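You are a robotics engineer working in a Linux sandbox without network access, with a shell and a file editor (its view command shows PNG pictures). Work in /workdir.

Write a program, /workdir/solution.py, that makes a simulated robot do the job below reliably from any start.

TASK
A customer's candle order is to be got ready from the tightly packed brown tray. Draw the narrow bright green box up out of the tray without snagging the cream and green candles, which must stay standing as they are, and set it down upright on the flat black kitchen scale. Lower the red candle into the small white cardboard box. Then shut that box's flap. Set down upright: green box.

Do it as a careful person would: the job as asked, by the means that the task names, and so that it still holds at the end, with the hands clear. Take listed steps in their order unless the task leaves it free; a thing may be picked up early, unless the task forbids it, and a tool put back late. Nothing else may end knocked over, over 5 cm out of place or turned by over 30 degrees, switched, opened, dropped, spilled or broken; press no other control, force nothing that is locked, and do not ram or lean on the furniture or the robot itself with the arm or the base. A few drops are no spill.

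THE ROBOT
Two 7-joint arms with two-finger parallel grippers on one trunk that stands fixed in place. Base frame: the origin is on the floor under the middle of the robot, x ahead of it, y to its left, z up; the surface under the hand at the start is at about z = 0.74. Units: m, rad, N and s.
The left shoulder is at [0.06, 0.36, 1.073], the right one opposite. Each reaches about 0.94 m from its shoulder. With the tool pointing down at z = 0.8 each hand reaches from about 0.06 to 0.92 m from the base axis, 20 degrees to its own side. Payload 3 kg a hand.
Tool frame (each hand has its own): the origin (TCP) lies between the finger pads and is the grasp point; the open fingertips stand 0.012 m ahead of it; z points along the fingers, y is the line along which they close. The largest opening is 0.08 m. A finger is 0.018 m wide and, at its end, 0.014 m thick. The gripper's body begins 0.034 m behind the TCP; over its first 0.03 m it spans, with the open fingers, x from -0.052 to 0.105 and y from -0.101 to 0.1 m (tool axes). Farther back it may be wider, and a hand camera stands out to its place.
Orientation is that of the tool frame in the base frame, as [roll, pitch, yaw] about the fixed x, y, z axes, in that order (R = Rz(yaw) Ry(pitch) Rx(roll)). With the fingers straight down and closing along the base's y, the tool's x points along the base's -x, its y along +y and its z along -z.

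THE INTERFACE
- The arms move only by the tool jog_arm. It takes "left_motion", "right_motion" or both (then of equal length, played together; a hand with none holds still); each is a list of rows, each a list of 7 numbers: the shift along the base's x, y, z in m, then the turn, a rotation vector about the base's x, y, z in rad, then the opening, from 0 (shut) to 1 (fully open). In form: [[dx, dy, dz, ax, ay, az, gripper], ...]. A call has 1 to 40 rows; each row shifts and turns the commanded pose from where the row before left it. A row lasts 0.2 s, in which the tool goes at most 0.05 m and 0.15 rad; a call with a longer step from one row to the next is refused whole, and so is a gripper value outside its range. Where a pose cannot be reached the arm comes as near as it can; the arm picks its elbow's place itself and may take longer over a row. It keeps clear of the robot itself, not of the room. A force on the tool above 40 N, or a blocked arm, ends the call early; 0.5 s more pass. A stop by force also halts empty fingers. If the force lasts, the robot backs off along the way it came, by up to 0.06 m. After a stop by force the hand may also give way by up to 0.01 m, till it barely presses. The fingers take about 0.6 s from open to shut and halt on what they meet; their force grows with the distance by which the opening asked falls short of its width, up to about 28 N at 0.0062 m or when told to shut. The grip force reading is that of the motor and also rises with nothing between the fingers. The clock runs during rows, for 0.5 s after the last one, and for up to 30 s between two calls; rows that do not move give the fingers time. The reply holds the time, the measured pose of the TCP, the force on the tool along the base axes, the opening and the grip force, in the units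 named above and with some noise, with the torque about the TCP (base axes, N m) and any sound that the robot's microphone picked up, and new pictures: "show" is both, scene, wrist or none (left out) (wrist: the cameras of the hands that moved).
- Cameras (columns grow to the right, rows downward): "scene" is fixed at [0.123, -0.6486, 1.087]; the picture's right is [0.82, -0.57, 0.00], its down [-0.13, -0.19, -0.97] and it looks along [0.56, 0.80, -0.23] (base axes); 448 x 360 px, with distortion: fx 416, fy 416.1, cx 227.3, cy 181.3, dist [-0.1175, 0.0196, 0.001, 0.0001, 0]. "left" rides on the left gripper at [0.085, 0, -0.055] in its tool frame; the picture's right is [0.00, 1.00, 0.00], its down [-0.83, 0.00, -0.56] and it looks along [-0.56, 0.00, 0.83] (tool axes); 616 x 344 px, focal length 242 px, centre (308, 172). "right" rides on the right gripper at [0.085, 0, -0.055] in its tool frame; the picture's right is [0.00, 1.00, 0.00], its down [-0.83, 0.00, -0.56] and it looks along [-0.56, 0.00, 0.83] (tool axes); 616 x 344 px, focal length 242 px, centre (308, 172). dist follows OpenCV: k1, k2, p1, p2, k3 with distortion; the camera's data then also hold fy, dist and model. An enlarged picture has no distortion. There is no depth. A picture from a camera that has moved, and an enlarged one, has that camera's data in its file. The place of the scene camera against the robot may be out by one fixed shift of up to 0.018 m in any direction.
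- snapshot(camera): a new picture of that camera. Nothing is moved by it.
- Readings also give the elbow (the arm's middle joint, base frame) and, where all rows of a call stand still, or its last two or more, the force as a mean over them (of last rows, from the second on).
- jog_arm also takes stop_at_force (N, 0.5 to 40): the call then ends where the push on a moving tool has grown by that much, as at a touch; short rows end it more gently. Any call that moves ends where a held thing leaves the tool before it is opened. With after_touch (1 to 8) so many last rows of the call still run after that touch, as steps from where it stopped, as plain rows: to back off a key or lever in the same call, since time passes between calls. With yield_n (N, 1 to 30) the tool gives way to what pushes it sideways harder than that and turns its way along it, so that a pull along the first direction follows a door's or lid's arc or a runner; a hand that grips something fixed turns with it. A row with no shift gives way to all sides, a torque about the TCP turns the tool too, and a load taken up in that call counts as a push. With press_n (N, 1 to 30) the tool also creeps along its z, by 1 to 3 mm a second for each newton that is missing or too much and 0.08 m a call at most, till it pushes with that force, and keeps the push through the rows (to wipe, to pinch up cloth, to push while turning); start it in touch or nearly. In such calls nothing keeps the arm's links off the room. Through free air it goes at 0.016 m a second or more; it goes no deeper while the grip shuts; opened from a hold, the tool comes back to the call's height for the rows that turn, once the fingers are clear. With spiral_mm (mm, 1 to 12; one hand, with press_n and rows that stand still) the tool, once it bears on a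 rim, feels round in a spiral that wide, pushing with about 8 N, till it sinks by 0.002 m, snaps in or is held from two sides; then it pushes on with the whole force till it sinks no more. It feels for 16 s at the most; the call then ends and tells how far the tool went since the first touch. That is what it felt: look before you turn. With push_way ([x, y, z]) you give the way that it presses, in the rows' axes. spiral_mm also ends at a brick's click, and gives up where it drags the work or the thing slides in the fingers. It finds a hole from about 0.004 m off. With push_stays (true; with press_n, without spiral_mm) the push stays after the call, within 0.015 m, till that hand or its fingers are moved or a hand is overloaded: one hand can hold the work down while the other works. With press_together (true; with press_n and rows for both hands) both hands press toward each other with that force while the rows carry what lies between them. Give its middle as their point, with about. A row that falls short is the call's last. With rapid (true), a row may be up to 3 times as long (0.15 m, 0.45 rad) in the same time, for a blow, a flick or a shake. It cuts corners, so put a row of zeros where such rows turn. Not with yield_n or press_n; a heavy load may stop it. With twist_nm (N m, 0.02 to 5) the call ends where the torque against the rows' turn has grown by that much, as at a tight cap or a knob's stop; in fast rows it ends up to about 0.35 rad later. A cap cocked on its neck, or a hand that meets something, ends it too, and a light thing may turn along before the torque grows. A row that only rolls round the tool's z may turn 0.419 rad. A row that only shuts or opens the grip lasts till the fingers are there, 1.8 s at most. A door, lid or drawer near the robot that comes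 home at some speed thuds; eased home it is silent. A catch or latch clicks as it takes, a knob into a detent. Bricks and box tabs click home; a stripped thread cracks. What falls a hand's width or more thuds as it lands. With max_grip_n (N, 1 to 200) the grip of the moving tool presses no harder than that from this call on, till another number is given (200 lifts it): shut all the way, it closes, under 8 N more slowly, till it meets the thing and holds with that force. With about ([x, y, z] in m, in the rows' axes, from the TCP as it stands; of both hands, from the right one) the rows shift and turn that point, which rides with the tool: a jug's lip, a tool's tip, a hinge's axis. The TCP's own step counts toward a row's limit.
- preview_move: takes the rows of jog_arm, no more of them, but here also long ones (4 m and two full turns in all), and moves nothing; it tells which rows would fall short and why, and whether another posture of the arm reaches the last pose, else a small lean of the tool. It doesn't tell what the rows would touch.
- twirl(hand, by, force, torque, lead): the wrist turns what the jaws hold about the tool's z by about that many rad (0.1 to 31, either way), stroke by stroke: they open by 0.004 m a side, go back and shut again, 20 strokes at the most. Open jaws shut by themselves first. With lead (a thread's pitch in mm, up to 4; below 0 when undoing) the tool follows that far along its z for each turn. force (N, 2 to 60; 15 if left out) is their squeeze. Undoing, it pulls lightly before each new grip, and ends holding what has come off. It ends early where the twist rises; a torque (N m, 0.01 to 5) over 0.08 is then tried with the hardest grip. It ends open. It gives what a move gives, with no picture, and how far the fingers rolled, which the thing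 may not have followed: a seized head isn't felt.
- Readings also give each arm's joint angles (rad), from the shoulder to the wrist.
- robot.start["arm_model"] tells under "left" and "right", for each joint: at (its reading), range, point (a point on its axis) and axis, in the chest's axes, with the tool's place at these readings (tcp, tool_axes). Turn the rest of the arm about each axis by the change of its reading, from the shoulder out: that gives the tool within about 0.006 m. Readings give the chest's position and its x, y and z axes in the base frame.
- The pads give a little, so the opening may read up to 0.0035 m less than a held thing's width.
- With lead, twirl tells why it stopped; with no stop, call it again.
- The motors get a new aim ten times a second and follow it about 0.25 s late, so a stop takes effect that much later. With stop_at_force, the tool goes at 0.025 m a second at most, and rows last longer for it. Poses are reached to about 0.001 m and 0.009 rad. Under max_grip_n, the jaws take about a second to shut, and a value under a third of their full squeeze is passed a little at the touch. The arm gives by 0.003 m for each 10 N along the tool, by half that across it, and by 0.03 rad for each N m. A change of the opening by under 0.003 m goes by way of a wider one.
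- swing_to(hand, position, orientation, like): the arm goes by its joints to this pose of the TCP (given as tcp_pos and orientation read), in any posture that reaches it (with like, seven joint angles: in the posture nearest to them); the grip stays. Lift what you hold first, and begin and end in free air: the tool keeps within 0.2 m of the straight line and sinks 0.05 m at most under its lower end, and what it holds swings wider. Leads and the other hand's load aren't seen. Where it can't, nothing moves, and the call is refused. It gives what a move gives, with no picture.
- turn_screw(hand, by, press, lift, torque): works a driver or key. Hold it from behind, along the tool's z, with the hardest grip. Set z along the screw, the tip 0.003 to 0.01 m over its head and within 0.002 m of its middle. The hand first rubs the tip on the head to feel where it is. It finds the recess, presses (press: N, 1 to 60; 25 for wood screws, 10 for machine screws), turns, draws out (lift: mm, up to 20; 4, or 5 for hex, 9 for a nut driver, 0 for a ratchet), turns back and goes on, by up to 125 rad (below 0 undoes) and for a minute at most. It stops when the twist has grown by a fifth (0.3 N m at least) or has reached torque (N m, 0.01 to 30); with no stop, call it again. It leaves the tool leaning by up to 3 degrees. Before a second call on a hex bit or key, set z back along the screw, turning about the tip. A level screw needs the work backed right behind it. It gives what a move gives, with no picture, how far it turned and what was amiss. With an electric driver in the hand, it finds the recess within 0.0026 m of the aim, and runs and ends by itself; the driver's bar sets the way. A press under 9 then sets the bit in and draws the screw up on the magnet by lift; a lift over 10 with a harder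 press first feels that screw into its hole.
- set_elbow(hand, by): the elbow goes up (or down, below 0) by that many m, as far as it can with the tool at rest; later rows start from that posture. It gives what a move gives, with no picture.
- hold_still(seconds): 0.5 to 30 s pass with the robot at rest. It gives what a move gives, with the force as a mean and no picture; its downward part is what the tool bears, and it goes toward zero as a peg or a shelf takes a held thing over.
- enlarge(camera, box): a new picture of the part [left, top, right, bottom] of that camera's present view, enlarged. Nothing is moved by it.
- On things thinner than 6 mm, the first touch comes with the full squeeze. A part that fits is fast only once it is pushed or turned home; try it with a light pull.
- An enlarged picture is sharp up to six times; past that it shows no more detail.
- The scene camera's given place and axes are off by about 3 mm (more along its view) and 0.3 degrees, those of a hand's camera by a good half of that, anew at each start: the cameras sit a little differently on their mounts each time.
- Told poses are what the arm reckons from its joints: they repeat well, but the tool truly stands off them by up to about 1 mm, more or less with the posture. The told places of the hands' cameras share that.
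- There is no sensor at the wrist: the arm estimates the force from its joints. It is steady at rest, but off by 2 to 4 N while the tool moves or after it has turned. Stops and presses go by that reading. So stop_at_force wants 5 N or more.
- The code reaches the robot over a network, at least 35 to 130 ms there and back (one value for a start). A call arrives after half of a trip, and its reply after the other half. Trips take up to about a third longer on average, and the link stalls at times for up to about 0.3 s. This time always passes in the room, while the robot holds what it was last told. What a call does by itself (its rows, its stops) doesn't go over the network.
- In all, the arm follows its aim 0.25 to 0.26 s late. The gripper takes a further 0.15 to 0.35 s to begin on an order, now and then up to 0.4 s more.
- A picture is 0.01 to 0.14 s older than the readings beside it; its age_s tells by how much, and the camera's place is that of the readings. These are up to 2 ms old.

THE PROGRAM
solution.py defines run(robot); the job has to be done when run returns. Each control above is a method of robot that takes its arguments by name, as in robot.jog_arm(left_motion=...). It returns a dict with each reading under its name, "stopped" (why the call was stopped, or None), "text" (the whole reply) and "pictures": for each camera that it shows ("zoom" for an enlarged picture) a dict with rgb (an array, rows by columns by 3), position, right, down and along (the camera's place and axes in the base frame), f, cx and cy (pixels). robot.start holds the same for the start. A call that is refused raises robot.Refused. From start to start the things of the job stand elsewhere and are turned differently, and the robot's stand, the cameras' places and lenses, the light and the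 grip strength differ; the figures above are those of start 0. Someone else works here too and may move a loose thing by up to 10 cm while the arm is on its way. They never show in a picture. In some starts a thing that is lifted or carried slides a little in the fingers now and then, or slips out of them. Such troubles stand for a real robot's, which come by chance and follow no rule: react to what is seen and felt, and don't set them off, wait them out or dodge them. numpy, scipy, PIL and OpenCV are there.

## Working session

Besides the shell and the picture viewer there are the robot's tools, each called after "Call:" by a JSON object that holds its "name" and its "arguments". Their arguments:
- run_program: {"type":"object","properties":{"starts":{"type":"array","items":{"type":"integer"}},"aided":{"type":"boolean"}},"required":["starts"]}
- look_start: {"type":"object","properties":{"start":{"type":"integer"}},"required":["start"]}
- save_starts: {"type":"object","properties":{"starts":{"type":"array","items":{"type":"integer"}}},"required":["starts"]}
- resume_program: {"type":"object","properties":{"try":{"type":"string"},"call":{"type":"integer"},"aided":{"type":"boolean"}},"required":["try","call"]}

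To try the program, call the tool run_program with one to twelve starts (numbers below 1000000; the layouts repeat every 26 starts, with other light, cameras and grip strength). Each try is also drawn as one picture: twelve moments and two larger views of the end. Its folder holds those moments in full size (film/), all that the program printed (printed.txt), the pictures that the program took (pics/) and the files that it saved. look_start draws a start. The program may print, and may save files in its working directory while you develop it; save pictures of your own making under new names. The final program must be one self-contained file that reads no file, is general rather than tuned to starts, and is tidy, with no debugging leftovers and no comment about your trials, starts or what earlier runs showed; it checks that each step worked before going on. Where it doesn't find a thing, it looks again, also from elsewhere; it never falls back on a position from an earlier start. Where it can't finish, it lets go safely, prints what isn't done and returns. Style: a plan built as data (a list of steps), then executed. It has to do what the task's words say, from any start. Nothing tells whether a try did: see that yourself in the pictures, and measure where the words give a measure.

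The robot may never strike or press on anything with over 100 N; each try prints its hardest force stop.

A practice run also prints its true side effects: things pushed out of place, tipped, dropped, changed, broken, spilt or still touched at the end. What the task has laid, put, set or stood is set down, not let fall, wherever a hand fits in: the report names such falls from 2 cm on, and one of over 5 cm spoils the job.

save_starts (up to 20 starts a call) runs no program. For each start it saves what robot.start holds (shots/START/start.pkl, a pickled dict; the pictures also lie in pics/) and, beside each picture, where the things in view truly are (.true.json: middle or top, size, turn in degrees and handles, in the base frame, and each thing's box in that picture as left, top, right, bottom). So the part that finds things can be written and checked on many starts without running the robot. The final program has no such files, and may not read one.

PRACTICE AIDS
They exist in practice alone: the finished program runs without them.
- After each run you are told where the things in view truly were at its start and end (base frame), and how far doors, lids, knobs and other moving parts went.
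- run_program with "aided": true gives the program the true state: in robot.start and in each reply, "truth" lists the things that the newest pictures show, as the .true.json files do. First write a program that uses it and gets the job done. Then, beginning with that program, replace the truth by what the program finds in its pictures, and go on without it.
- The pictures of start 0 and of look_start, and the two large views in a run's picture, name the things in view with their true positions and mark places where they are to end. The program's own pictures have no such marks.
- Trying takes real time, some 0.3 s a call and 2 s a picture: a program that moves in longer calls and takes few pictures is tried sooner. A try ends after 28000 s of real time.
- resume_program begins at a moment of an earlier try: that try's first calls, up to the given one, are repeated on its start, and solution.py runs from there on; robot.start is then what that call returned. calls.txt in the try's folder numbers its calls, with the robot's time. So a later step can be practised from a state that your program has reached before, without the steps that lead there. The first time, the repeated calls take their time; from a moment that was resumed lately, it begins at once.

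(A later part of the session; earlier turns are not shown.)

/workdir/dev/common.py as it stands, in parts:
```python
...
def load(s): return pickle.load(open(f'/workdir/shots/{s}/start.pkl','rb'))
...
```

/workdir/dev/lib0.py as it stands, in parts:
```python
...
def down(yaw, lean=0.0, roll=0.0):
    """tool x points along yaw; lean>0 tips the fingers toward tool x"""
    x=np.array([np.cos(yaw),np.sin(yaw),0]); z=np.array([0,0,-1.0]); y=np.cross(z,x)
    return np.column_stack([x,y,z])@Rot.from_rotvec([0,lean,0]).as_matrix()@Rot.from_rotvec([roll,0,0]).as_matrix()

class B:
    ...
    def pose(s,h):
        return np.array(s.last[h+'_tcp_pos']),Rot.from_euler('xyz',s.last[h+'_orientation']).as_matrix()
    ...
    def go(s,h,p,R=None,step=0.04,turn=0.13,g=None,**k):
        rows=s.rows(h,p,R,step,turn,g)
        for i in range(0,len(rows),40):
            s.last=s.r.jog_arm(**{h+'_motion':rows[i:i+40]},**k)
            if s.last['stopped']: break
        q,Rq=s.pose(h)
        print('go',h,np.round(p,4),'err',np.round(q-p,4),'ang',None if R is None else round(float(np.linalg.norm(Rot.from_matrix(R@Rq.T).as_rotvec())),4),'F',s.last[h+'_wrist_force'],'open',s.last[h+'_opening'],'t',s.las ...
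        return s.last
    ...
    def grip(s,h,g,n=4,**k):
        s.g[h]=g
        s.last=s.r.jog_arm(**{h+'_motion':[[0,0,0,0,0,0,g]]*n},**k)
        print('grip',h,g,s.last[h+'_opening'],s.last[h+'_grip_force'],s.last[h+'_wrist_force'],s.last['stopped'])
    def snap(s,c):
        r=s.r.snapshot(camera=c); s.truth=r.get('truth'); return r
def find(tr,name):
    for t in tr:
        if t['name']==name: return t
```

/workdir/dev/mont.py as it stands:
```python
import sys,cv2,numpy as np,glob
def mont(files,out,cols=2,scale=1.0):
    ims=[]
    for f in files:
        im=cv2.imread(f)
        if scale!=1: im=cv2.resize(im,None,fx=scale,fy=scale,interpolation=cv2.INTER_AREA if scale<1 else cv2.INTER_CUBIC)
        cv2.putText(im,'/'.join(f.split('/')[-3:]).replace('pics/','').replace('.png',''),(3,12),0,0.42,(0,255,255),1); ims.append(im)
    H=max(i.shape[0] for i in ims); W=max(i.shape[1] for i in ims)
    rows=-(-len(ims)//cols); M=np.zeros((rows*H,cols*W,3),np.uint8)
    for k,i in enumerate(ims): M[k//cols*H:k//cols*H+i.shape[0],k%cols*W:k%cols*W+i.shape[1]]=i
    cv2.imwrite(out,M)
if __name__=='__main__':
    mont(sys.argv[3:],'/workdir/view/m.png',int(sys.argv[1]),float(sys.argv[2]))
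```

View /workdir/view/m.png

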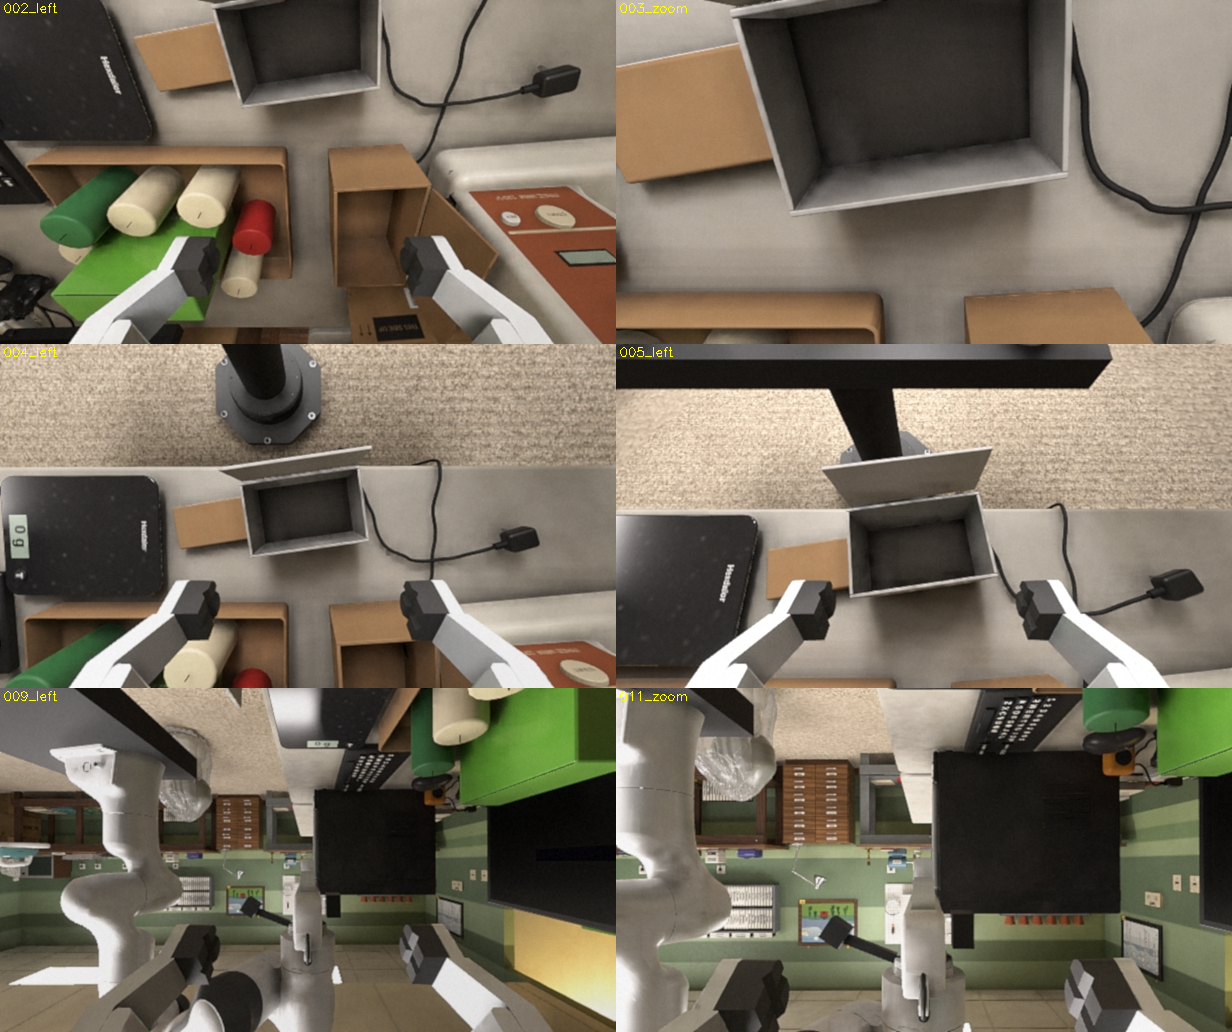

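```bash
cd /workdir; python3 - <<'E'
import cv2,json,numpy as np
for n,plane in (('011_zoom',-0.15),('013_zoom',-0.15)):
    im=cv2.imread(f'runs/003_start0/pics/{n}.png'); c=json.load(open(f'runs/003_start0/pics/{n}.json')); print(c)
    # rectify on plane y=plane, about TCP (0.5,-0.15,1.0)
    s=3000
    xs=np.arange(-0.13,0.13,1/s); zs=np.arange(0.17,-0.04,-1/s)
    X,Z=np.meshgrid(xs,zs); P=np.stack([X+0.5,np.full_like(X,plane),Z+1.0],-1)-c['position']
    d=P@c['along']; u=c['cx']+c['f']*(P@c['right'])/d; v=c['cy']+c['f']*(P@c['down'])/d
    o=cv2.remap(im,(u-.5).astype('f4'),(v-.5).astype('f4'),cv2.INTER_CUBIC)
    for x in np.arange(-0.12,0.125,0.02):
        k=int((x+0.13)*s); cv2.line(o,(k,0),(k,o.shape[0]),(0,255,255),1); cv2.putText(o,'%d'%round(x*1000),(k+2,o.shape[0]-5),0,0.4,(0,255,255))
    for z in np.arange(-0.02,0.17,0.02):
        k=int((0.17-z)*s); cv2.line(o,(0,k),(o.shape[1],k),(0,255,255),1); cv2.putText(o,'%d'%round(z*1000),(2,k-2),0,0.4,(0,255,255))
    cv2.imwrite(f'view/{n}.png',o)
cv2.imwrite('view/m.png',np.hstack([cv2.imread('view/011_zoom.png'),cv2.imread('view/013_zoom.png')]))
E
```

```text
{'position': [0.5014, 0.2444, 0.9911], 'right': [1.0, -0.0011, 0.0016], 'down': [-0.0016, -0.0023, 1.0], 'along': [-0.0011, -1.0, -0.0023], 'f': 371.6, 'cx': 308.0, 'cy': 172.0, 'age_s': 0.025}
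{'position': [0.5009, 0.2442, 0.9906], 'right': [1.0, 0.0012, -0.0011], 'down': [0.0011, -0.0032, 1.0], 'along': [0.0012, -1.0, -0.0032], 'f': 371.6, 'cx': 308.0, 'cy': 172.0, 'age_s': 0.027}
```

View /workdir/view/m.png

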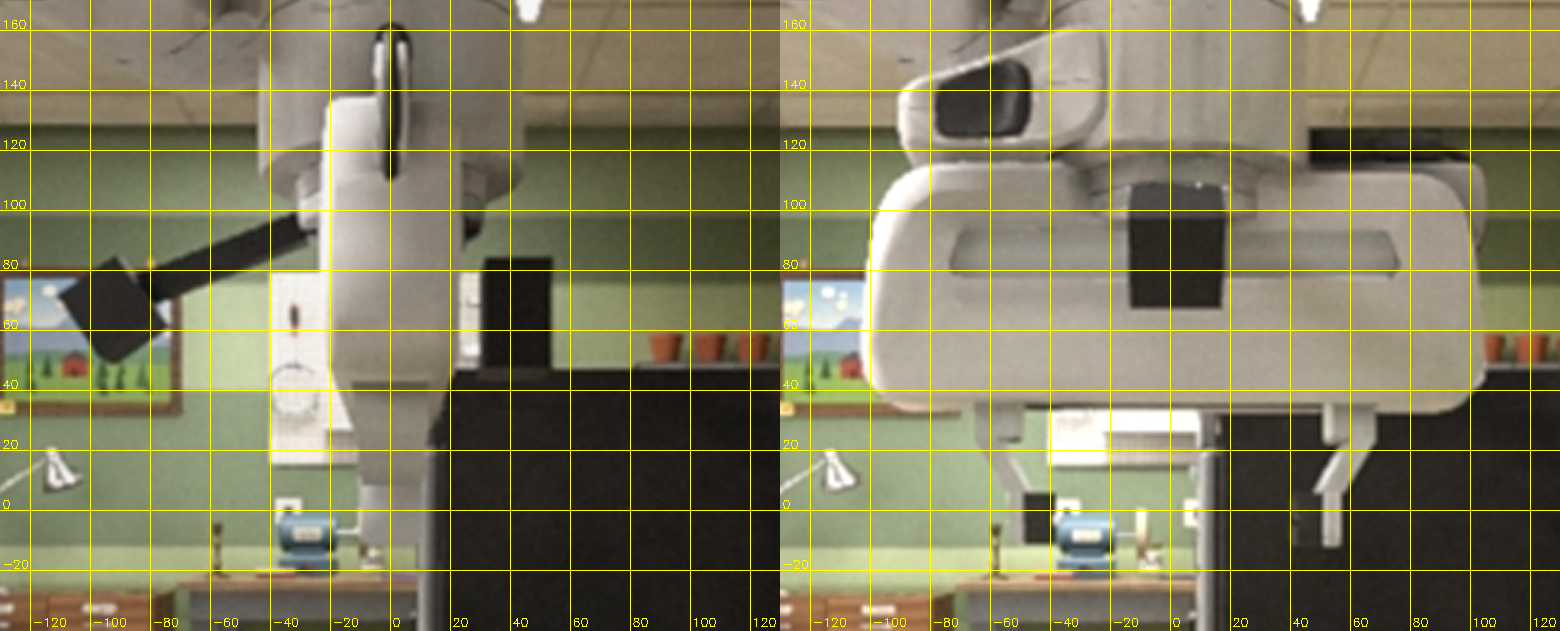

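```bash
cd /workdir; cat > dev/exp2.py <<'E'
def run(robot):
    b=B(robot)
    tr=robot.start['truth']
    fl=find(tr,'small white box front flap'); piv=np.array(fl['pivot'])
    yaw=np.radians(8); u=np.array([np.cos(yaw),np.sin(yaw),0]); up=np.array([0,0,1.0])
    def st(tag):
        t=b.last.get('truth') or []
        f=find(t,'small white box front flap')
        print('   ',tag,f and (f['now'],f['pivot'],f['axis'],f['centre'],f['handles']))
    R=down(np.pi+yaw)
    b.go('right',[0.45,-0.3,1.1],down(np.pi))
    b.go('left',piv+u*0.04+up*0.15,R,g=0.5,show='wrist'); st('above')
    b.go('left',piv+u*0.035+up*0.072,R,show='wrist'); st('in')
    for d in (0.005,-0.005,-0.015):
        b.go('left',piv+u*d+up*0.072,R,step=0.005,show='wrist'); st(d)
    b.go('left',piv+u*0.02+up*0.072,R,step=0.01,show='wrist'); st('back')
    b.go('left',piv+u*0.02+up*0.14,R,show='wrist'); st('up')
    robot.hold_still(seconds=5)
    b.go('left',piv-u*0.08+up*0.14,R,show='wrist'); st('behind')
    b.go('left',piv-u*0.08+up*0.067,R,show='wrist'); st('behind low')
    b.go('left',piv-u*0.012+up*0.067,R,step=0.008,show='wrist'); st('90')
    for a in (70,50,30,15,5,0):
        a=np.radians(a); d=u*np.cos(a)+up*np.sin(a); n=-u*np.sin(a)+up*np.cos(a)
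        c=piv+d*0.058+n*0.003
        b.go('left',c-u*0.009+up*0.012,R,step=0.005,show='wrist'); st(np.degrees(a))
    p,_=b.pose('left')
    b.go('left',p-up*0.008,R,step=0.002,stop_at_force=5,show='both'); st('press')
    b.go('left',p+up*0.03,R,step=0.01,show='both'); st('off')
    b.go('left',p+up*0.15+u*0.04,R,show='both'); st('off2')
    robot.hold_still(seconds=10)
    b.go('left',p+up*0.17+u*0.04,down(np.pi+yaw,0.6),g=1,show='both'); st('later')
    # the hand's block from its own side
    b.go('left',[0.5,0.25,1.12],down(np.pi))
    b.go('right',[0.5,-0.15,1.0],down(np.pi))
    b.go('left',[0.5,0.15,1.1],down(np.pi/2,-0.97))
    robot.enlarge(camera='left',box=[231,100,385,214])
    b.go('right',[0.5,-0.15,1.0],down(np.pi*1.5))
    robot.enlarge(camera='left',box=[231,100,385,214])
E
cat dev/lib0.py dev/exp2.py > solution.py
```

```text
(no output)
```

Call:
{"name": "run_program", "arguments": {"starts": [3], "aided": true}}

```text
start 3: the program ran to its end; ended at 55 s after 29 calls; force stops 0; side effects: none; picture: runs/004_start3/film.png
truly, at the start (base frame, m): box of tea lights middle [0.76, -0.09, 0.826], turned -90.0 degrees; kitchen scale middle [0.53, -0.2, 0.749], turned 0.0 degrees; red pillar candle middle [0.76, 0.035, 0.779], turned -90.0 degrees; small white box inside top [0.495, 0.115, 0.743], turned -82.0 degrees; small white box front flap middle [0.45, 0.109, 0.864], turned to 92.0 degrees (shut 0.0, open 150.0); cream pillar candle middle [0.663, 0.018, 0.789], turned 118.0 degrees; cream pillar candle middle [0.844, 0.022, 0.789], turned -36.0 degrees; sewing machine stitch dial middle [0.637, 0.373, 0.98], turned to 0.0 degrees (shut 0.0, open 144.0); sewing machine winder spindle middle [0.69, 0.354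, 1.046], turned to -0.0 degrees (shut 0.0, open 360.0); sewing machine bobbin winder middle [0.69, 0.362, 1.043], slid to 0.0 (shut 0.0, open 0.012); sewing machine hand wheel middle [0.715, 0.291, 0.98], turned to -0.0 degrees (shut 0.0, open 360.0); sewing machine reverse button middle [0.647, 0.331, 0.875], slid to -0.0 (shut 0.0, open 0.003); sewing machine start and stop button middle [0.644, 0.376, 0.875], slid to -0.0 (shut 0.0, open 0.003); small brown carton left flap middle [0.727, 0.275, 0.885], turned to 100.1 degrees (shut 0.0, open 150.0); sewing machine middle [0.694, 0.496, 0.908], turned -86.0 degrees; sewing machine power switch middle [0.672, 0.295, 0.825], slid to 0.0 (shut 0.0, open 0.014)
truly, at the end (base frame, m): box of tea lights middle [0.76, -0.09, 0.826], turned -90.0 degrees; kitchen scale middle [0.53, -0.2, 0.749], turned 0.0 degrees; red pillar candle middle [0.76, 0.035, 0.779], turned -90.0 degrees; small white box front flap middle [0.489, 0.113, 0.832], turned to -0.0 degrees (shut 0.0, open 150.0); cream pillar candle middle [0.663, 0.018, 0.789], turned 118.0 degrees; cream pillar candle middle [0.844, 0.022, 0.789], turned -36.0 degrees; green pillar candle middle [0.692, -0.174, 0.799], turned -90.0 degrees; sewing machine hand wheel middle [0.715, 0.291, 0.98], turned to -0.0 degrees (shut 0.0, open 360.0); sewing machine winder spindle middle [0.69, 0.354, 1.046], turned to -0.0 degrees (shut 0.0, open 360.0); flat packet middle [0.512, -0.015, 0.749], turned -81.0 degrees; sewing machine stitch dial middle [0.637, 0.373, 0.98], turned to 0.0 degrees (shut 0.0, open 144.0); cream pillar candle middle [0.692, -0.107, 0.789], turned -90.0 degrees; kitchen scale tare button middle [0.585, -0.286, 0.759], slid to -0.0 (shut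 0.0, open 0.002); sewing machine bobbin winder middle [0.69, 0.362, 1.043], slid to 0.0 (shut 0.0, open 0.012); sewing machine reverse button middle [0.647, 0.331, 0.875], slid to -0.0 (shut 0.0, open 0.003); small white box middle [0.498, 0.114, 0.782], turned -82.0 degrees
truly, parts that move: small white box front flap turns from 0 (shut) to 150 (open) degrees: 92 at the start, -0 to 92.2 on the way, -0 at the end; sewing machine stitch dial turns from 0 (shut) to 144 (open) degrees: 0 at the start, 0 to 0 on the way, 0 at the end; sewing machine winder spindle turns from 0 (shut) to 360 (open) degrees: -0 at the start, -0 to -0 on the way, -0 at the end; sewing machine bobbin winder slides from 0 (shut) to 12 (open) mm: 0 at the start, 0 to 0 on the way, 0 at the end; sewing machine hand wheel turns from 0 (shut) to 360 (open) degrees: -0 at the start, -0 to -0 on the way, -0 at the end; sewing machine reverse button slides from 0 (shut) to 3 (open) mm: -0 at the start, -0 to -0 on the way, -0 at the end; sewing machine start and stop button slides from 0 (shut) to 3 (open) mm: -0 at the start, -0 to -0 on the way, -0 at the end; small brown carton left flap turns from 0 (shut) to 150 (open) degrees: 100.1 at the start, 100.1 to 100.1 on the way, 100.1 at the end
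0], [0.475, 0.112, 0.858], [[0.496, 0.115, 0.884]])
go left [0.4923 0.1145 0.8736] err [ 0.0004 -0.0003  0.0002] ang 0.0051 F [-2.1, -0.1, -0.5] open 0.0401 t 25.7 None []
    29.999999999999996 (29.9, [0.455, 0.109, 0.83], [0.14, -0.99, 0.0], [0.483, 0.113, 0.848], [[0.512, 0.117, 0.865]])
go left [0.4988 0.1154 0.8599] err [-0.0008  0.0004 -0.0006] ang 0.0058 F [-0.7, -0.1, 0.0] open 0.0401 t 27.0 None []
    14.999999999999998 (14.4, [0.455, 0.109, 0.83], [0.14, -0.99, 0.0], [0.487, 0.114, 0.84], [[0.52, 0.118, 0.849]])
go left [0.501  0.1158 0.85  ] err [ 0.0005 -0.0008 -0.0001] ang 0.0081 F [-1.7, 1.0, 0.2] open 0.0401 t 28.0 None []
    5.0 (4.4, [0.455, 0.109, 0.83], [0.14, -0.99, 0.0], [0.488, 0.114, 0.834], [[0.522, 0.119, 0.837]])
go left [0.5015 0.1158 0.845 ] err [-0.0007  0.0009  0.0005] ang 0.0046 F [-1.5, 0.3, 0.7] open 0.0401 t 28.8 None ['heard: thud']
    0.0 (-0.0, [0.455, 0.109, 0.83], [0.14, -0.99, 0.0], [0.489, 0.114, 0.832], [[0.522, 0.119, 0.832]])
go left [0.5008 0.1167 0.8375] err [ 0.0006 -0.0008  0.0082] ang 0.0039 F [-0.4, -0.6, 0.4] open 0.0401 t 29.9 stopped in row 3 (left hand): the force on the tool changed by as much as was asked; the commanded pose now lies on the row's line, as far along as the tool got []
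    press (-0.0, [0.456, 0.108, 0.83], [0.14, -0.99, 0.0], [0.489, 0.113, 0.832], [[0.523, 0.118, 0.832]])
go left [0.5008 0.1167 0.8755] err [-0.0004  0.0007 -0.    ] ang 0.0065 F [-1.2, -0.2, -2.1] open 0.0401 t 31.1 None []
    off (-0.0, [0.456, 0.108, 0.83], [0.14, -0.99, 0.0], [0.489, 0.113, 0.832], [[0.523, 0.118, 0.832]])
go left [0.5404 0.1223 0.9955] err [ 0.0006 -0.0004 -0.0003] ang 0.005 F [-1.3, 1.0, -1.5] open 0.0401 t 32.5 None []
    off2 (-0.0, [0.456, 0.108, 0.83], [0.14, -0.99, 0.0], [0.489, 0.113, 0.832], [[0.523, 0.118, 0.832]])
go left [0.5404 0.1223 1.0155] err [0.0002 0.0006 0.    ] ang 0.0059 F [0.0, 0.5, -1.1] open 0.0799 t 44.8 None []
    later (-0.0, [0.456, 0.108, 0.83], [0.14, -0.99, 0.0], [0.489, 0.113, 0.832], [[0.523, 0.118, 0.832]])
go left [0.5  0.25 1.12] err [-0.0002  0.0002  0.0003] ang 0.0038 F [-0.6, -0.5, -1.6] open 0.0799 t 46.4 None []
go right [ 0.5  -0.15  1.  ] err [-0.0008  0.0014  0.0008] ang 0.0047 F [-0.8, -0.9, -0.1] open 0.0799 t 47.9 None []
go left [0.5  0.15 1.1 ] err [-0.0003  0.0001 -0.0003] ang 0.0064 F [4.8, -1.3, 3.5] open 0.0799 t 51.3 None []
go right [ 0.5  -0.15  1.  ] err [ 0.0008 -0.0011 -0.0003] ang 0.0062 F [3.4, 4.5, -6.3] open 0.0799 t 54.5 None []
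```

```bash
cd /workdir; cut -c1-220 runs/004_start3/printed.txt | head -26; ls runs/004_start3/pics | grep png | tr '\n' ' '; cd runs/004_start3/pics;  python3 /workdir/dev/mont.py 3 0.8 002_left.png 003_left.png 004_left.png 006_left.png 011_left.png 012_left.png 014_left.png 018_left.png 023_left.png 023_scene.png 027_zoom.png 029_zoom.png
```

```text
go right [ 0.45 -0.3   1.1 ] err [-0.0006  0.     -0.0007] ang 0.0026 F [-0.6, -0.8, -1.2] open 0.0799 t 1.6 None []
go left [0.4926 0.1146 0.98  ] err [-0.0005  0.0004  0.0001] ang 0.0056 F [-1.1, 0.4, 0.3] open 0.0401 t 3.5 None []
    above (92.0, [0.453, 0.109, 0.83], [0.14, -0.99, 0.0], [0.45, 0.109, 0.864], [[0.449, 0.108, 0.898]])
go left [0.4877 0.1139 0.902 ] err [-0.0002 -0.0006  0.0003] ang 0.0046 F [-1.1, -0.3, -0.1] open 0.0401 t 4.6 None []
    in (92.0, [0.453, 0.109, 0.83], [0.14, -0.99, 0.0], [0.45, 0.109, 0.864], [[0.449, 0.108, 0.898]])
go left [0.458  0.1097 0.902 ] err [ 0.0004  0.0004 -0.0005] ang 0.004 F [1.1, -1.3, -0.6] open 0.0401 t 6.4 None []
    0.005 (92.0, [0.452, 0.109, 0.83], [0.14, -0.99, 0.0], [0.449, 0.108, 0.864], [[0.448, 0.108, 0.898]])
go left [0.448  0.1083 0.902 ] err [-0.0001 -0.      0.0003] ang 0.0081 F [0.6, 1.0, -0.1] open 0.0401 t 7.5 None []
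    -0.005 (92.1, [0.446, 0.108, 0.83], [0.14, -0.99, 0.0], [0.441, 0.107, 0.864], [[0.437, 0.107, 0.897]])
go left [0.4381 0.1069 0.902 ] err [ 0.0007 -0.0002  0.    ] ang 0.0056 F [0.6, 0.3, 0.3] open 0.0401 t 8.5 None []
    -0.015 (92.1, [0.44, 0.107, 0.829], [0.14, -0.99, 0.0], [0.433, 0.106, 0.863], [[0.427, 0.105, 0.896]])
go left [0.4728 0.1118 0.902 ] err [-0.0001 -0.0003  0.    ] ang 0.0078 F [-3.0, -0.1, -0.5] open 0.0401 t 9.9 None []
    back (92.2, [0.453, 0.109, 0.83], [0.14, -0.99, 0.0], [0.45, 0.109, 0.864], [[0.449, 0.108, 0.898]])
go left [0.4728 0.1118 0.97  ] err [-0.0008  0.0004 -0.0005] ang 0.0077 F [-0.4, 0.6, -2.0] open 0.0401 t 10.8 None []
    up (92.2, [0.453, 0.109, 0.83], [0.14, -0.99, 0.0], [0.45, 0.109, 0.864], [[0.449, 0.108, 0.898]])
go left [0.3738 0.0979 0.97  ] err [ 0.0008 -0.0001  0.0001] ang 0.0029 F [-0.1, 0.1, -1.2] open 0.0401 t 17.5 None []
    behind (92.2, [0.453, 0.109, 0.83], [0.14, -0.99, 0.0], [0.45, 0.109, 0.864], [[0.449, 0.108, 0.898]])
go left [0.3738 0.0979 0.897 ] err [-0.0003 -0.0001  0.0001] ang 0.0029 F [-2.0, -1.1, -1.0] open 0.0401 t 18.6 None []
    behind low (92.2, [0.453, 0.109, 0.83], [0.14, -0.99, 0.0], [0.45, 0.109, 0.864], [[0.449, 0.108, 0.898]])
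go left [0.4411 0.1073 0.897 ] err [-0.0002  0.0003  0.0003] ang 0.0029 F [-3.2, -0.2, -1.2] open 0.0401 t 21.0 None []
    90 (89.9, [0.453, 0.109, 0.83], [0.14, -0.99, 0.0], [0.451, 0.109, 0.864], [[0.451, 0.109, 0.898]])
go left [0.4609 0.1101 0.8975] err [-0.0001  0.0003 -0.0004] ang 0.0029 F [-1.7, 0.0, 0.0] open 0.0401 t 22.6 None []
    70.0 (71.0, [0.454, 0.109, 0.83], [0.14, -0.99, 0.0], [0.464, 0.111, 0.863], [[0.475, 0.112, 0.895]])
go left [0.4787 0.1126 0.8884] err [ 0.0003 -0.0006  0.0005] ang 0.0066 F [-1.9, 0.4, 0.5] open 0.0401 t 24.1 None []
    50.0 (50.9, [0.454, 0.109, 0.83], [0.14, -0.99, 0.0], [0.475, 0.112, 0.858], [[0.496, 0.115, 0.884]])
go left [0.4923 0.1145 0.8736] err [ 0.0004 -0.0003  0.0002] ang 0.0051 F [-2.1, -0.1, -0.5] open 0.0401 t 25.7 None []
000_left.png 000_right.png 000_scene.png 002_left.png 003_left.png 004_left.png 006_left.png 007_left.png 008_left.png 009_left.png 012_left.png 013_left.png 014_left.png 015_left.png 017_left.png 018_left.png 019_left.png 020_left.png 022_left.png 023_left.png 023_scene.png 024_left.png 024_scene.png 025_left.png 025_scene.png 028_left.png 028_scene.png 033_zoom.png 035_zoom.png [ WARN:0@0.039] global loadsave.cpp:275 findDecoder imread_('011_left.png'): can't open/read file: check file path/integrity
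Traceback (most recent call last):
  File "/workdir/dev/mont.py", line 13, in <module>
    mont(sys.argv[3:],'/workdir/view/m.png',int(sys.argv[1]),float(sys.argv[2]))
    ~~~~^^^^^^^^^^^^^^^^^^^^^^^^^^^^^^^^^^^^^^^^^^^^^^^^^^^^^^^^^^^^^^^^^^^^^^^^
  File "/workdir/dev/mont.py", line 6, in mont
    if scale!=1: im=cv2.resize(im,None,fx=scale,fy=scale,interpolation=cv2.INTER_AREA if scale<1 else cv2.INTER_CUBIC)
                    ~~~~~~~~~~^^^^^^^^^^^^^^^^^^^^^^^^^^^^^^^^^^^^^^^^^^^^^^^^^^^^^^^^^^^^^^^^^^^^^^^^^^^^^^^^^^^^^^^^
cv2.error: OpenCV(4.12.0) /io/opencv/modules/imgproc/src/resize.cpp:4208: error: (-215:Assertion failed) !ssize.empty() in function 'resize'
```

View /workdir/view/m.png

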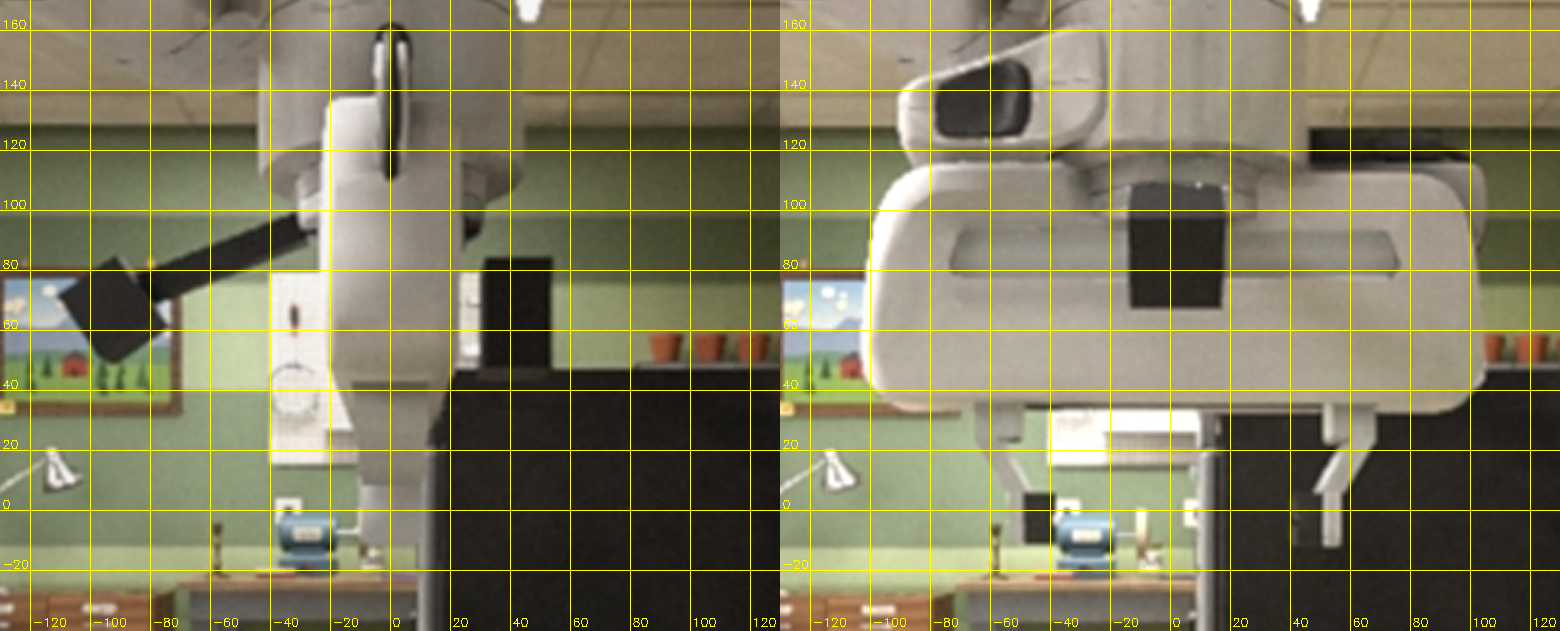

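```bash
cd /workdir/runs/004_start3/pics;  python3 /workdir/dev/mont.py 3 0.8 002_left.png 003_left.png 007_left.png 013_left.png 015_left.png 018_left.png 022_left.png 025_left.png 028_left.png 028_scene.png 033_zoom.png 035_zoom.png; cd /workdir; python3 - <<'E'
import cv2,json,numpy as np
o_=[]
for n,plane in (('033_zoom',-0.15),('035_zoom',-0.15+0.052)):
    im=cv2.imread(f'runs/004_start3/pics/{n}.png'); c=json.load(open(f'runs/004_start3/pics/{n}.json'))
    s=3000
    xs=np.arange(-0.11,0.11,1/s); zs=np.arange(0.12,-0.02,-1/s)
    X,Z=np.meshgrid(xs,zs); P=np.stack([X+0.5,np.full_like(X,plane),Z+1.0],-1)-c['position']
    d=P@c['along']; u=c['cx']+c['f']*(P@c['right'])/d; v=c['cy']+c['f']*(P@c['down'])/d
    o=cv2.remap(im,(u-.5).astype('f4'),(v-.5).astype('f4'),cv2.INTER_CUBIC)
    o=(255*(o/255.)**0.6).astype('u1')
    for x in np.arange(-0.1,0.11,0.02):
        k=int((x+0.11)*s); cv2.line(o,(k,0),(k,o.shape[0]),(0,255,255),1); cv2.putText(o,'%d'%round(x*1000),(k+2,o.shape[0]-5),0,0.4,(0,255,255))
    for z in np.arange(-0.02,0.12,0.02):
        k=int((0.12-z)*s); cv2.line(o,(0,k),(o.shape[1],k),(0,255,255),1); cv2.putText(o,'%d'%round(z*1000),(2,k-2),0,0.4,(0,255,255))
    o_.append(o)
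cv2.imwrite('view/m2.png',np.hstack(o_))
E
```

```text
(no output)
```

View /workdir/view/m.png

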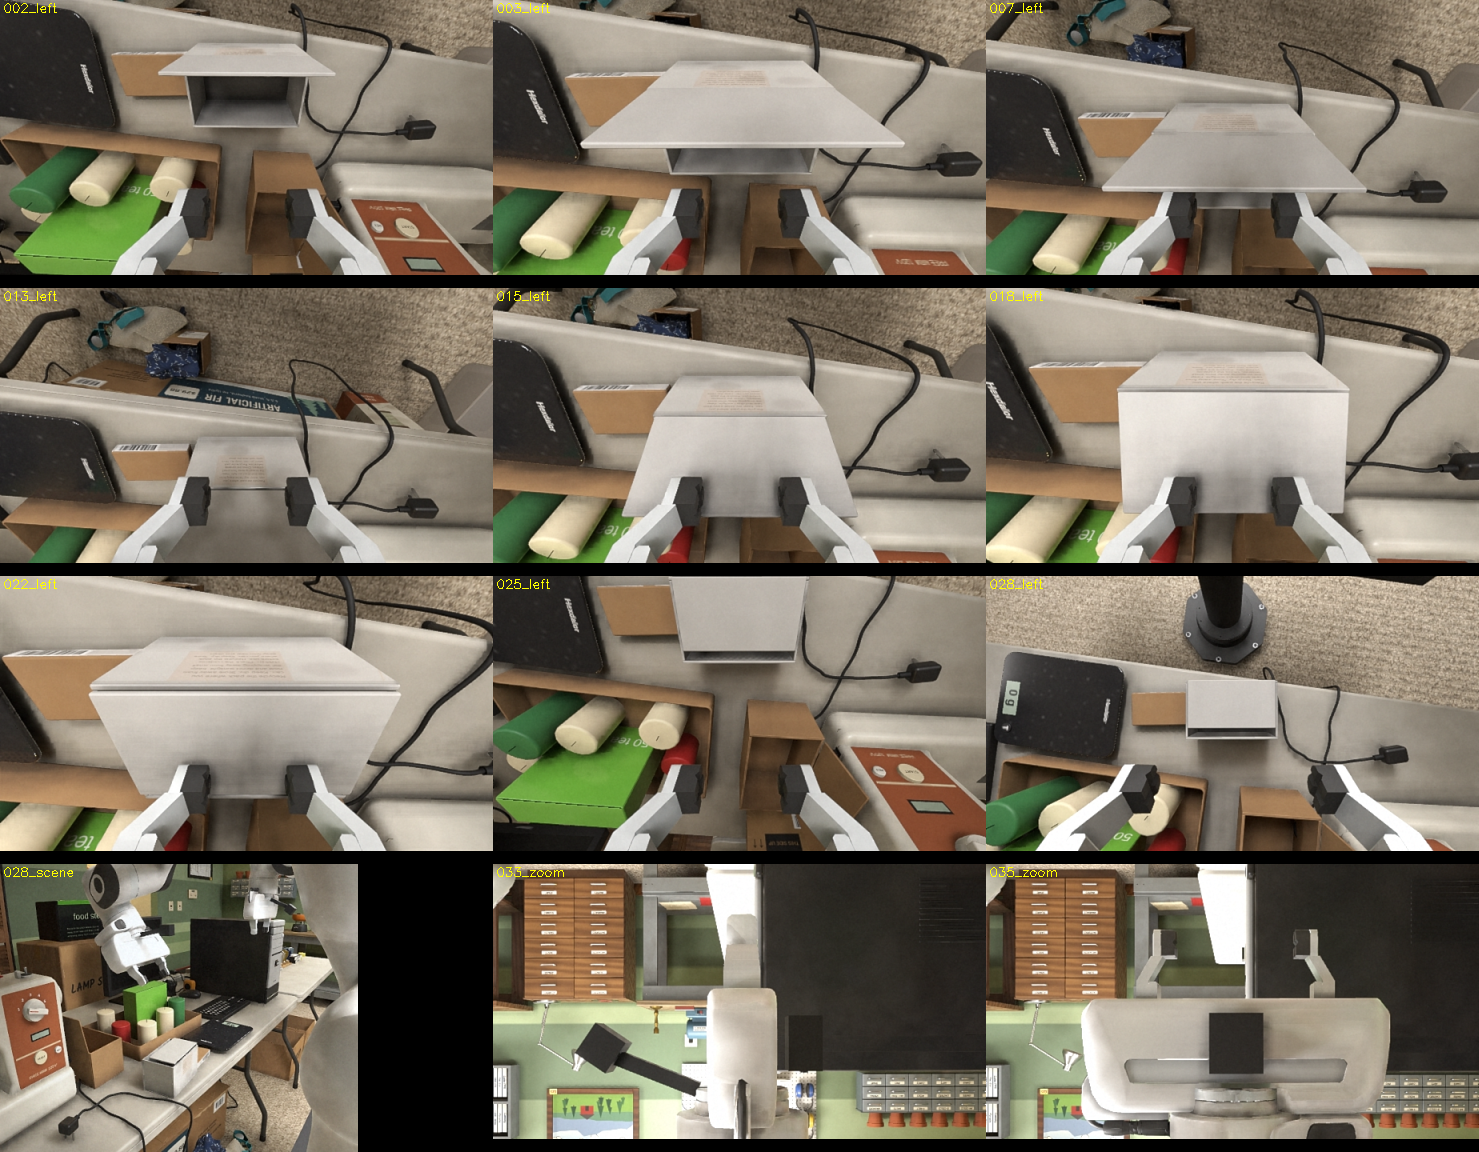

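View /workdir/view/m2.png

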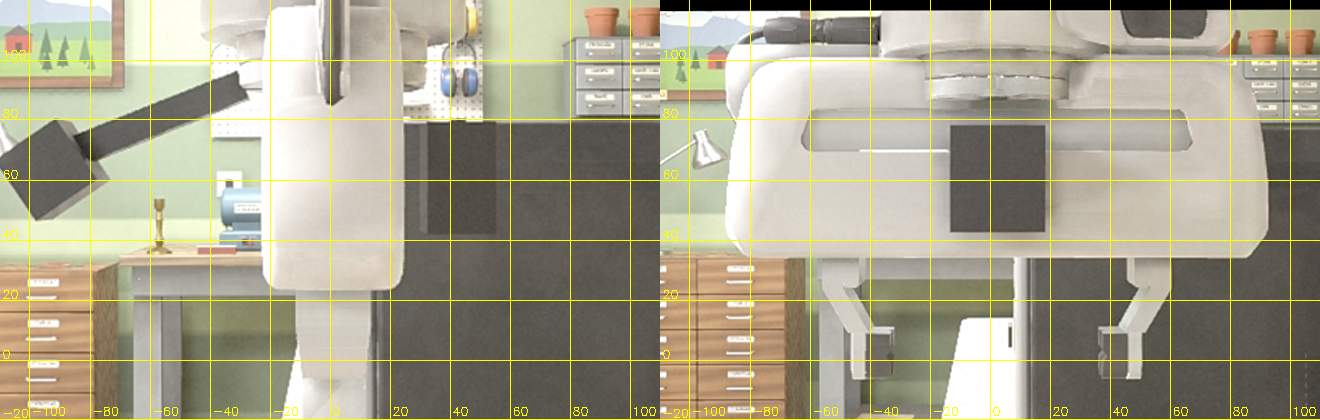

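```bash
cd /workdir; cat > dev/exp3.py <<'E'
UP=np.array([0,0,1.0])
class Log:
    def __init__(s,robot):
        s.robot=robot; s.start=robot.start; s.Refused=robot.Refused; s.known={}; s.n=0; s.f=open('log.txt','w'); s.note(robot.start,'start')
    def note(s,r,name):
        tr=r.get('truth') or []
        creams=[t for t in tr if t['name'] in('cream pillar candle','green pillar candle')]
        for t in creams:
            if not any(np.hypot(*(np.array(t['centre'])-o['centre'])[:2])<0.03 for o in s.known.get('others',[])): s.known.setdefault('others',[]).append(t)
        line=[]
        for t in tr:
            if t['name'] in('box of tea lights','red pillar candle','kitchen scale','small white box','small white box front flap'):
                old=s.known.get(t['name'])
                key=lambda q:(q['centre'],q.get('yaw'),q.get('tilt'),q.get('now'))
                if old is None or key(old)!=key(t): line.append((t['name'][-9:],key(t)))
                s.known[t['name']]=t
        heard=[l for l in r['text'].split('\n') if 'heard' in l]
        print(s.n,name,r.get('time'),r.get('stopped') or '',heard or '',line or '',file=s.f,flush=True)
        if tr: json.dump(tr,open('truth_%03d.json'%s.n,'w'))
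    def __getattr__(s,name):
        fn=getattr(s.robot,name)
        def call(**k):
            r=fn(**k); s.n+=1; s.note(r,name); return r
        return call
def unit(a): return np.array([np.cos(a),np.sin(a),0])
def margin(h,p,R):
    sh=np.array([0.06,0.36 if h=='left' else -0.36,1.073]); d=p-0.207*R[:,2]-sh; a=d@R[:,2]
    return 0.7194-np.hypot(np.sqrt(d@d-a*a)-0.088,a)
def handpts():
    P=[]
    for x in np.linspace(-0.02,0.02,5):
        for y in np.linspace(-0.102,0.102,21): P+= [(x,y,-0.034),(x,y,-0.05)]
    for x in (-0.03,-0.041,-0.052):
        for y in (-0.016,0,0.016): P.append((x,y,-0.043))
    for x,z in ((0.075,-0.06),(0.085,-0.053),(0.094,-0.047),(0.102,-0.058),(0.11,-0.07)):
        for y in (-0.013,0,0.013): P.append((x,y,z))
    for x in (-0.01,0,0.01):
        for sg in (-1,1):
            for y,z in ((0.055,0.012),(0.055,-0.006),(0.061,-0.015),(0.067,-0.024),(0.067,-0.034)): P.append((x,sg*y,z))
    return np.array(P)
def clearance(p,R,others):
    P=p+handpts()@R.T; c=1
    for o in others:
        dr=np.hypot(*(P[:,:2]-o['centre'][:2]).T)-0.03; dz=P[:,2]-o['foot_top_z'][1]
        c=min(c,np.where((dr>0)&(dz>0),np.hypot(dr,dz),np.maximum(dr,dz)).min())
    return c
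def run(robot):
    global print
    robot=Log(robot); K=robot.known
    import builtins
    print=lambda *a,**k: builtins.print(*a,**{'file':robot.f,**k})
    b=B(robot)
    for h in ('left','right'):
        p,_=b.pose(h); b.go(h,[min(p[0],0.47),p[1],1.17])
    b.go('left',[0.46,0.2,1.15],down(np.pi,0.35),show='wrist')
    b.go('right',[0.5,-0.17,1.15],down(np.pi,0.35),show='both')
    # green
    for k in range(3):
        g=K['box of tea lights']; c=np.array(g['centre']); psi=np.radians(g['yaw'])
        if np.sin(psi)>0: psi+=np.pi
        for lean in np.radians([0,5,10,15,20,25,30]):
            R=down(psi,-lean); depth=0.034*np.cos(lean)-0.02*np.sin(lean)-0.006
            p=np.array([c[0],c[1],0.909-depth])
            if min(margin('right',p,R),margin('right',p+UP*0.13,R))>0.02: break
        print('green lean',lean,depth)
        b.go('right',p+UP*0.13+unit(psi)*0.02,R,show='wrist')
        b.go('right',p+UP*0.045,R,step=0.03,show='wrist')
        if np.allclose(K['box of tea lights']['centre'],c,atol=0.003): break
    b.go('right',p,R,step=0.005,stop_at_force=8)
    b.grip('right',0,n=5,show='wrist')
    b.go('right',p+UP*0.02,R,step=0.005,show='wrist')
    b.go('right',p+UP*0.13,R,step=0.01,show='wrist')
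    b.last=robot.hold_still(seconds=0.6); print('weight',b.last['right_wrist_force'],b.last['right_ft_torque'],b.last['right_opening'])
    b.snap('left')
    s=K['kitchen scale']; q=np.array([s['centre'][0],s['centre'][1],p[2]+0.014])
    b.go('right',[q[0],q[1],p[2]+0.13],R,step=0.025,show='wrist')
    b.snap('left')
    s=K['kitchen scale']; q=np.array([s['centre'][0],s['centre'][1],p[2]+0.014])
    b.go('right',q+UP*0.025,R,step=0.02,show='wrist')
    b.snap('left')
    b.go('right',q-UP*0.005,R,step=0.003,stop_at_force=6,show='wrist')
    b.grip('right',1,n=5)
    b.go('right',q+UP*0.14+unit(psi)*0.02,R,step=0.025,show='wrist')
    b.go('right',[0.42,-0.3,1.12],down(np.pi,0.35),show='wrist')
    # red
    lean=np.radians(15)
    for k in range(3):
        c=np.array(K['red pillar candle']['centre'])
        b.go('left',[c[0]-0.06,c[1],1.0],down(np.pi,0.1),show='wrist')
        c=np.array(K['red pillar candle']['centre']); p=np.array([c[0],c[1],0.814-0.012])
        best=max(np.radians(np.arange(120,241,2)),key=lambda a:min(clearance(p,down(a,-lean),K['others']),0.02)-0.002*abs(a-np.pi))
        R=down(best,-lean); print('red psi',np.degrees(best),clearance(p,R,K['others']),margin('left',p,R))
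        b.go('left',p+UP*0.12,R,show='wrist')
        b.go('left',p+UP*0.05,R,step=0.025,show='wrist')
        if np.allclose(K['red pillar candle']['centre'],c,atol=0.003): break
    b.go('left',p,R,step=0.005,stop_at_force=8,show='wrist')
    b.grip('left',0,n=5,show='wrist')
    b.go('left',p+UP*0.02,R,step=0.005,show='wrist')
    b.go('left',p+UP*0.13,R,step=0.015,show='wrist')
    b.last=robot.hold_still(seconds=0.6); print('weight',b.last['left_wrist_force'],b.last['left_ft_torque'],b.last['left_opening'])
    b.snap('right')
    def boxpose():
        f=K['small white box front flap']; ax=f['axis']; yaw=np.arctan2(ax[0],-ax[1]); return np.array(f['pivot']),yaw
    piv,yaw=boxpose(); u=unit(yaw); q=piv+u*0.0445; q[2]=p[2]-0.001
    a=q+u*0.05; a[2]=p[2]+0.13
    b.go('left',(p+UP*0.13+a)/2,down((best+yaw)/2,-lean),step=0.025)
    R=down(yaw,-lean)
    b.go('left',a,R,step=0.025,show='wrist'); b.snap('right')
    piv,yaw=boxpose(); u=unit(yaw); q=piv+u*0.0445; q[2]=p[2]-0.001; R=down(yaw,-lean)
    b.go('left',q+UP*0.1,R,step=0.02,show='wrist'); b.snap('right')
    b.go('left',q-UP*0.004,R,step=0.004,stop_at_force=6,show='both')
    b.grip('left',0.9,n=5,show='wrist')
    b.go('left',q+UP*0.12,R,step=0.015,show='wrist')
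    b.go('left',q+UP*0.2,down(yaw+np.pi/2,0),g=0.5)
    b.go('left',q+UP*0.2-u*0.02,down(yaw+np.pi,0.5),show='wrist')
    piv,yaw=boxpose(); u=unit(yaw); R=down(np.pi+yaw)
    b.go('left',piv-u*0.04+UP*0.12,R,show='wrist')
    b.go('left',piv-u*0.04+UP*0.067,R,show='wrist')
    b.go('left',piv-u*0.012+UP*0.067,R,step=0.008)
    for a in (70,50,30,15,5):
        a=np.radians(a); d=u*np.cos(a)+UP*np.sin(a); n=-u*np.sin(a)+UP*np.cos(a)
        c=piv+d*0.056+n*0.003
        b.go('left',c-u*0.009+UP*0.012,R,step=0.005)
    p,_=b.pose('left')
    b.go('left',p-UP*0.012,R,step=0.001,stop_at_force=5)
    b.go('left',p+UP*0.04,R,step=0.01)
    b.go('left',p+UP*0.17,down(np.pi+yaw,0.5),g=1,show='both')
    b.snap('right')
E
(echo "import json"; cat dev/lib0.py dev/exp3.py) > solution.py
```

```text
(no output)
```

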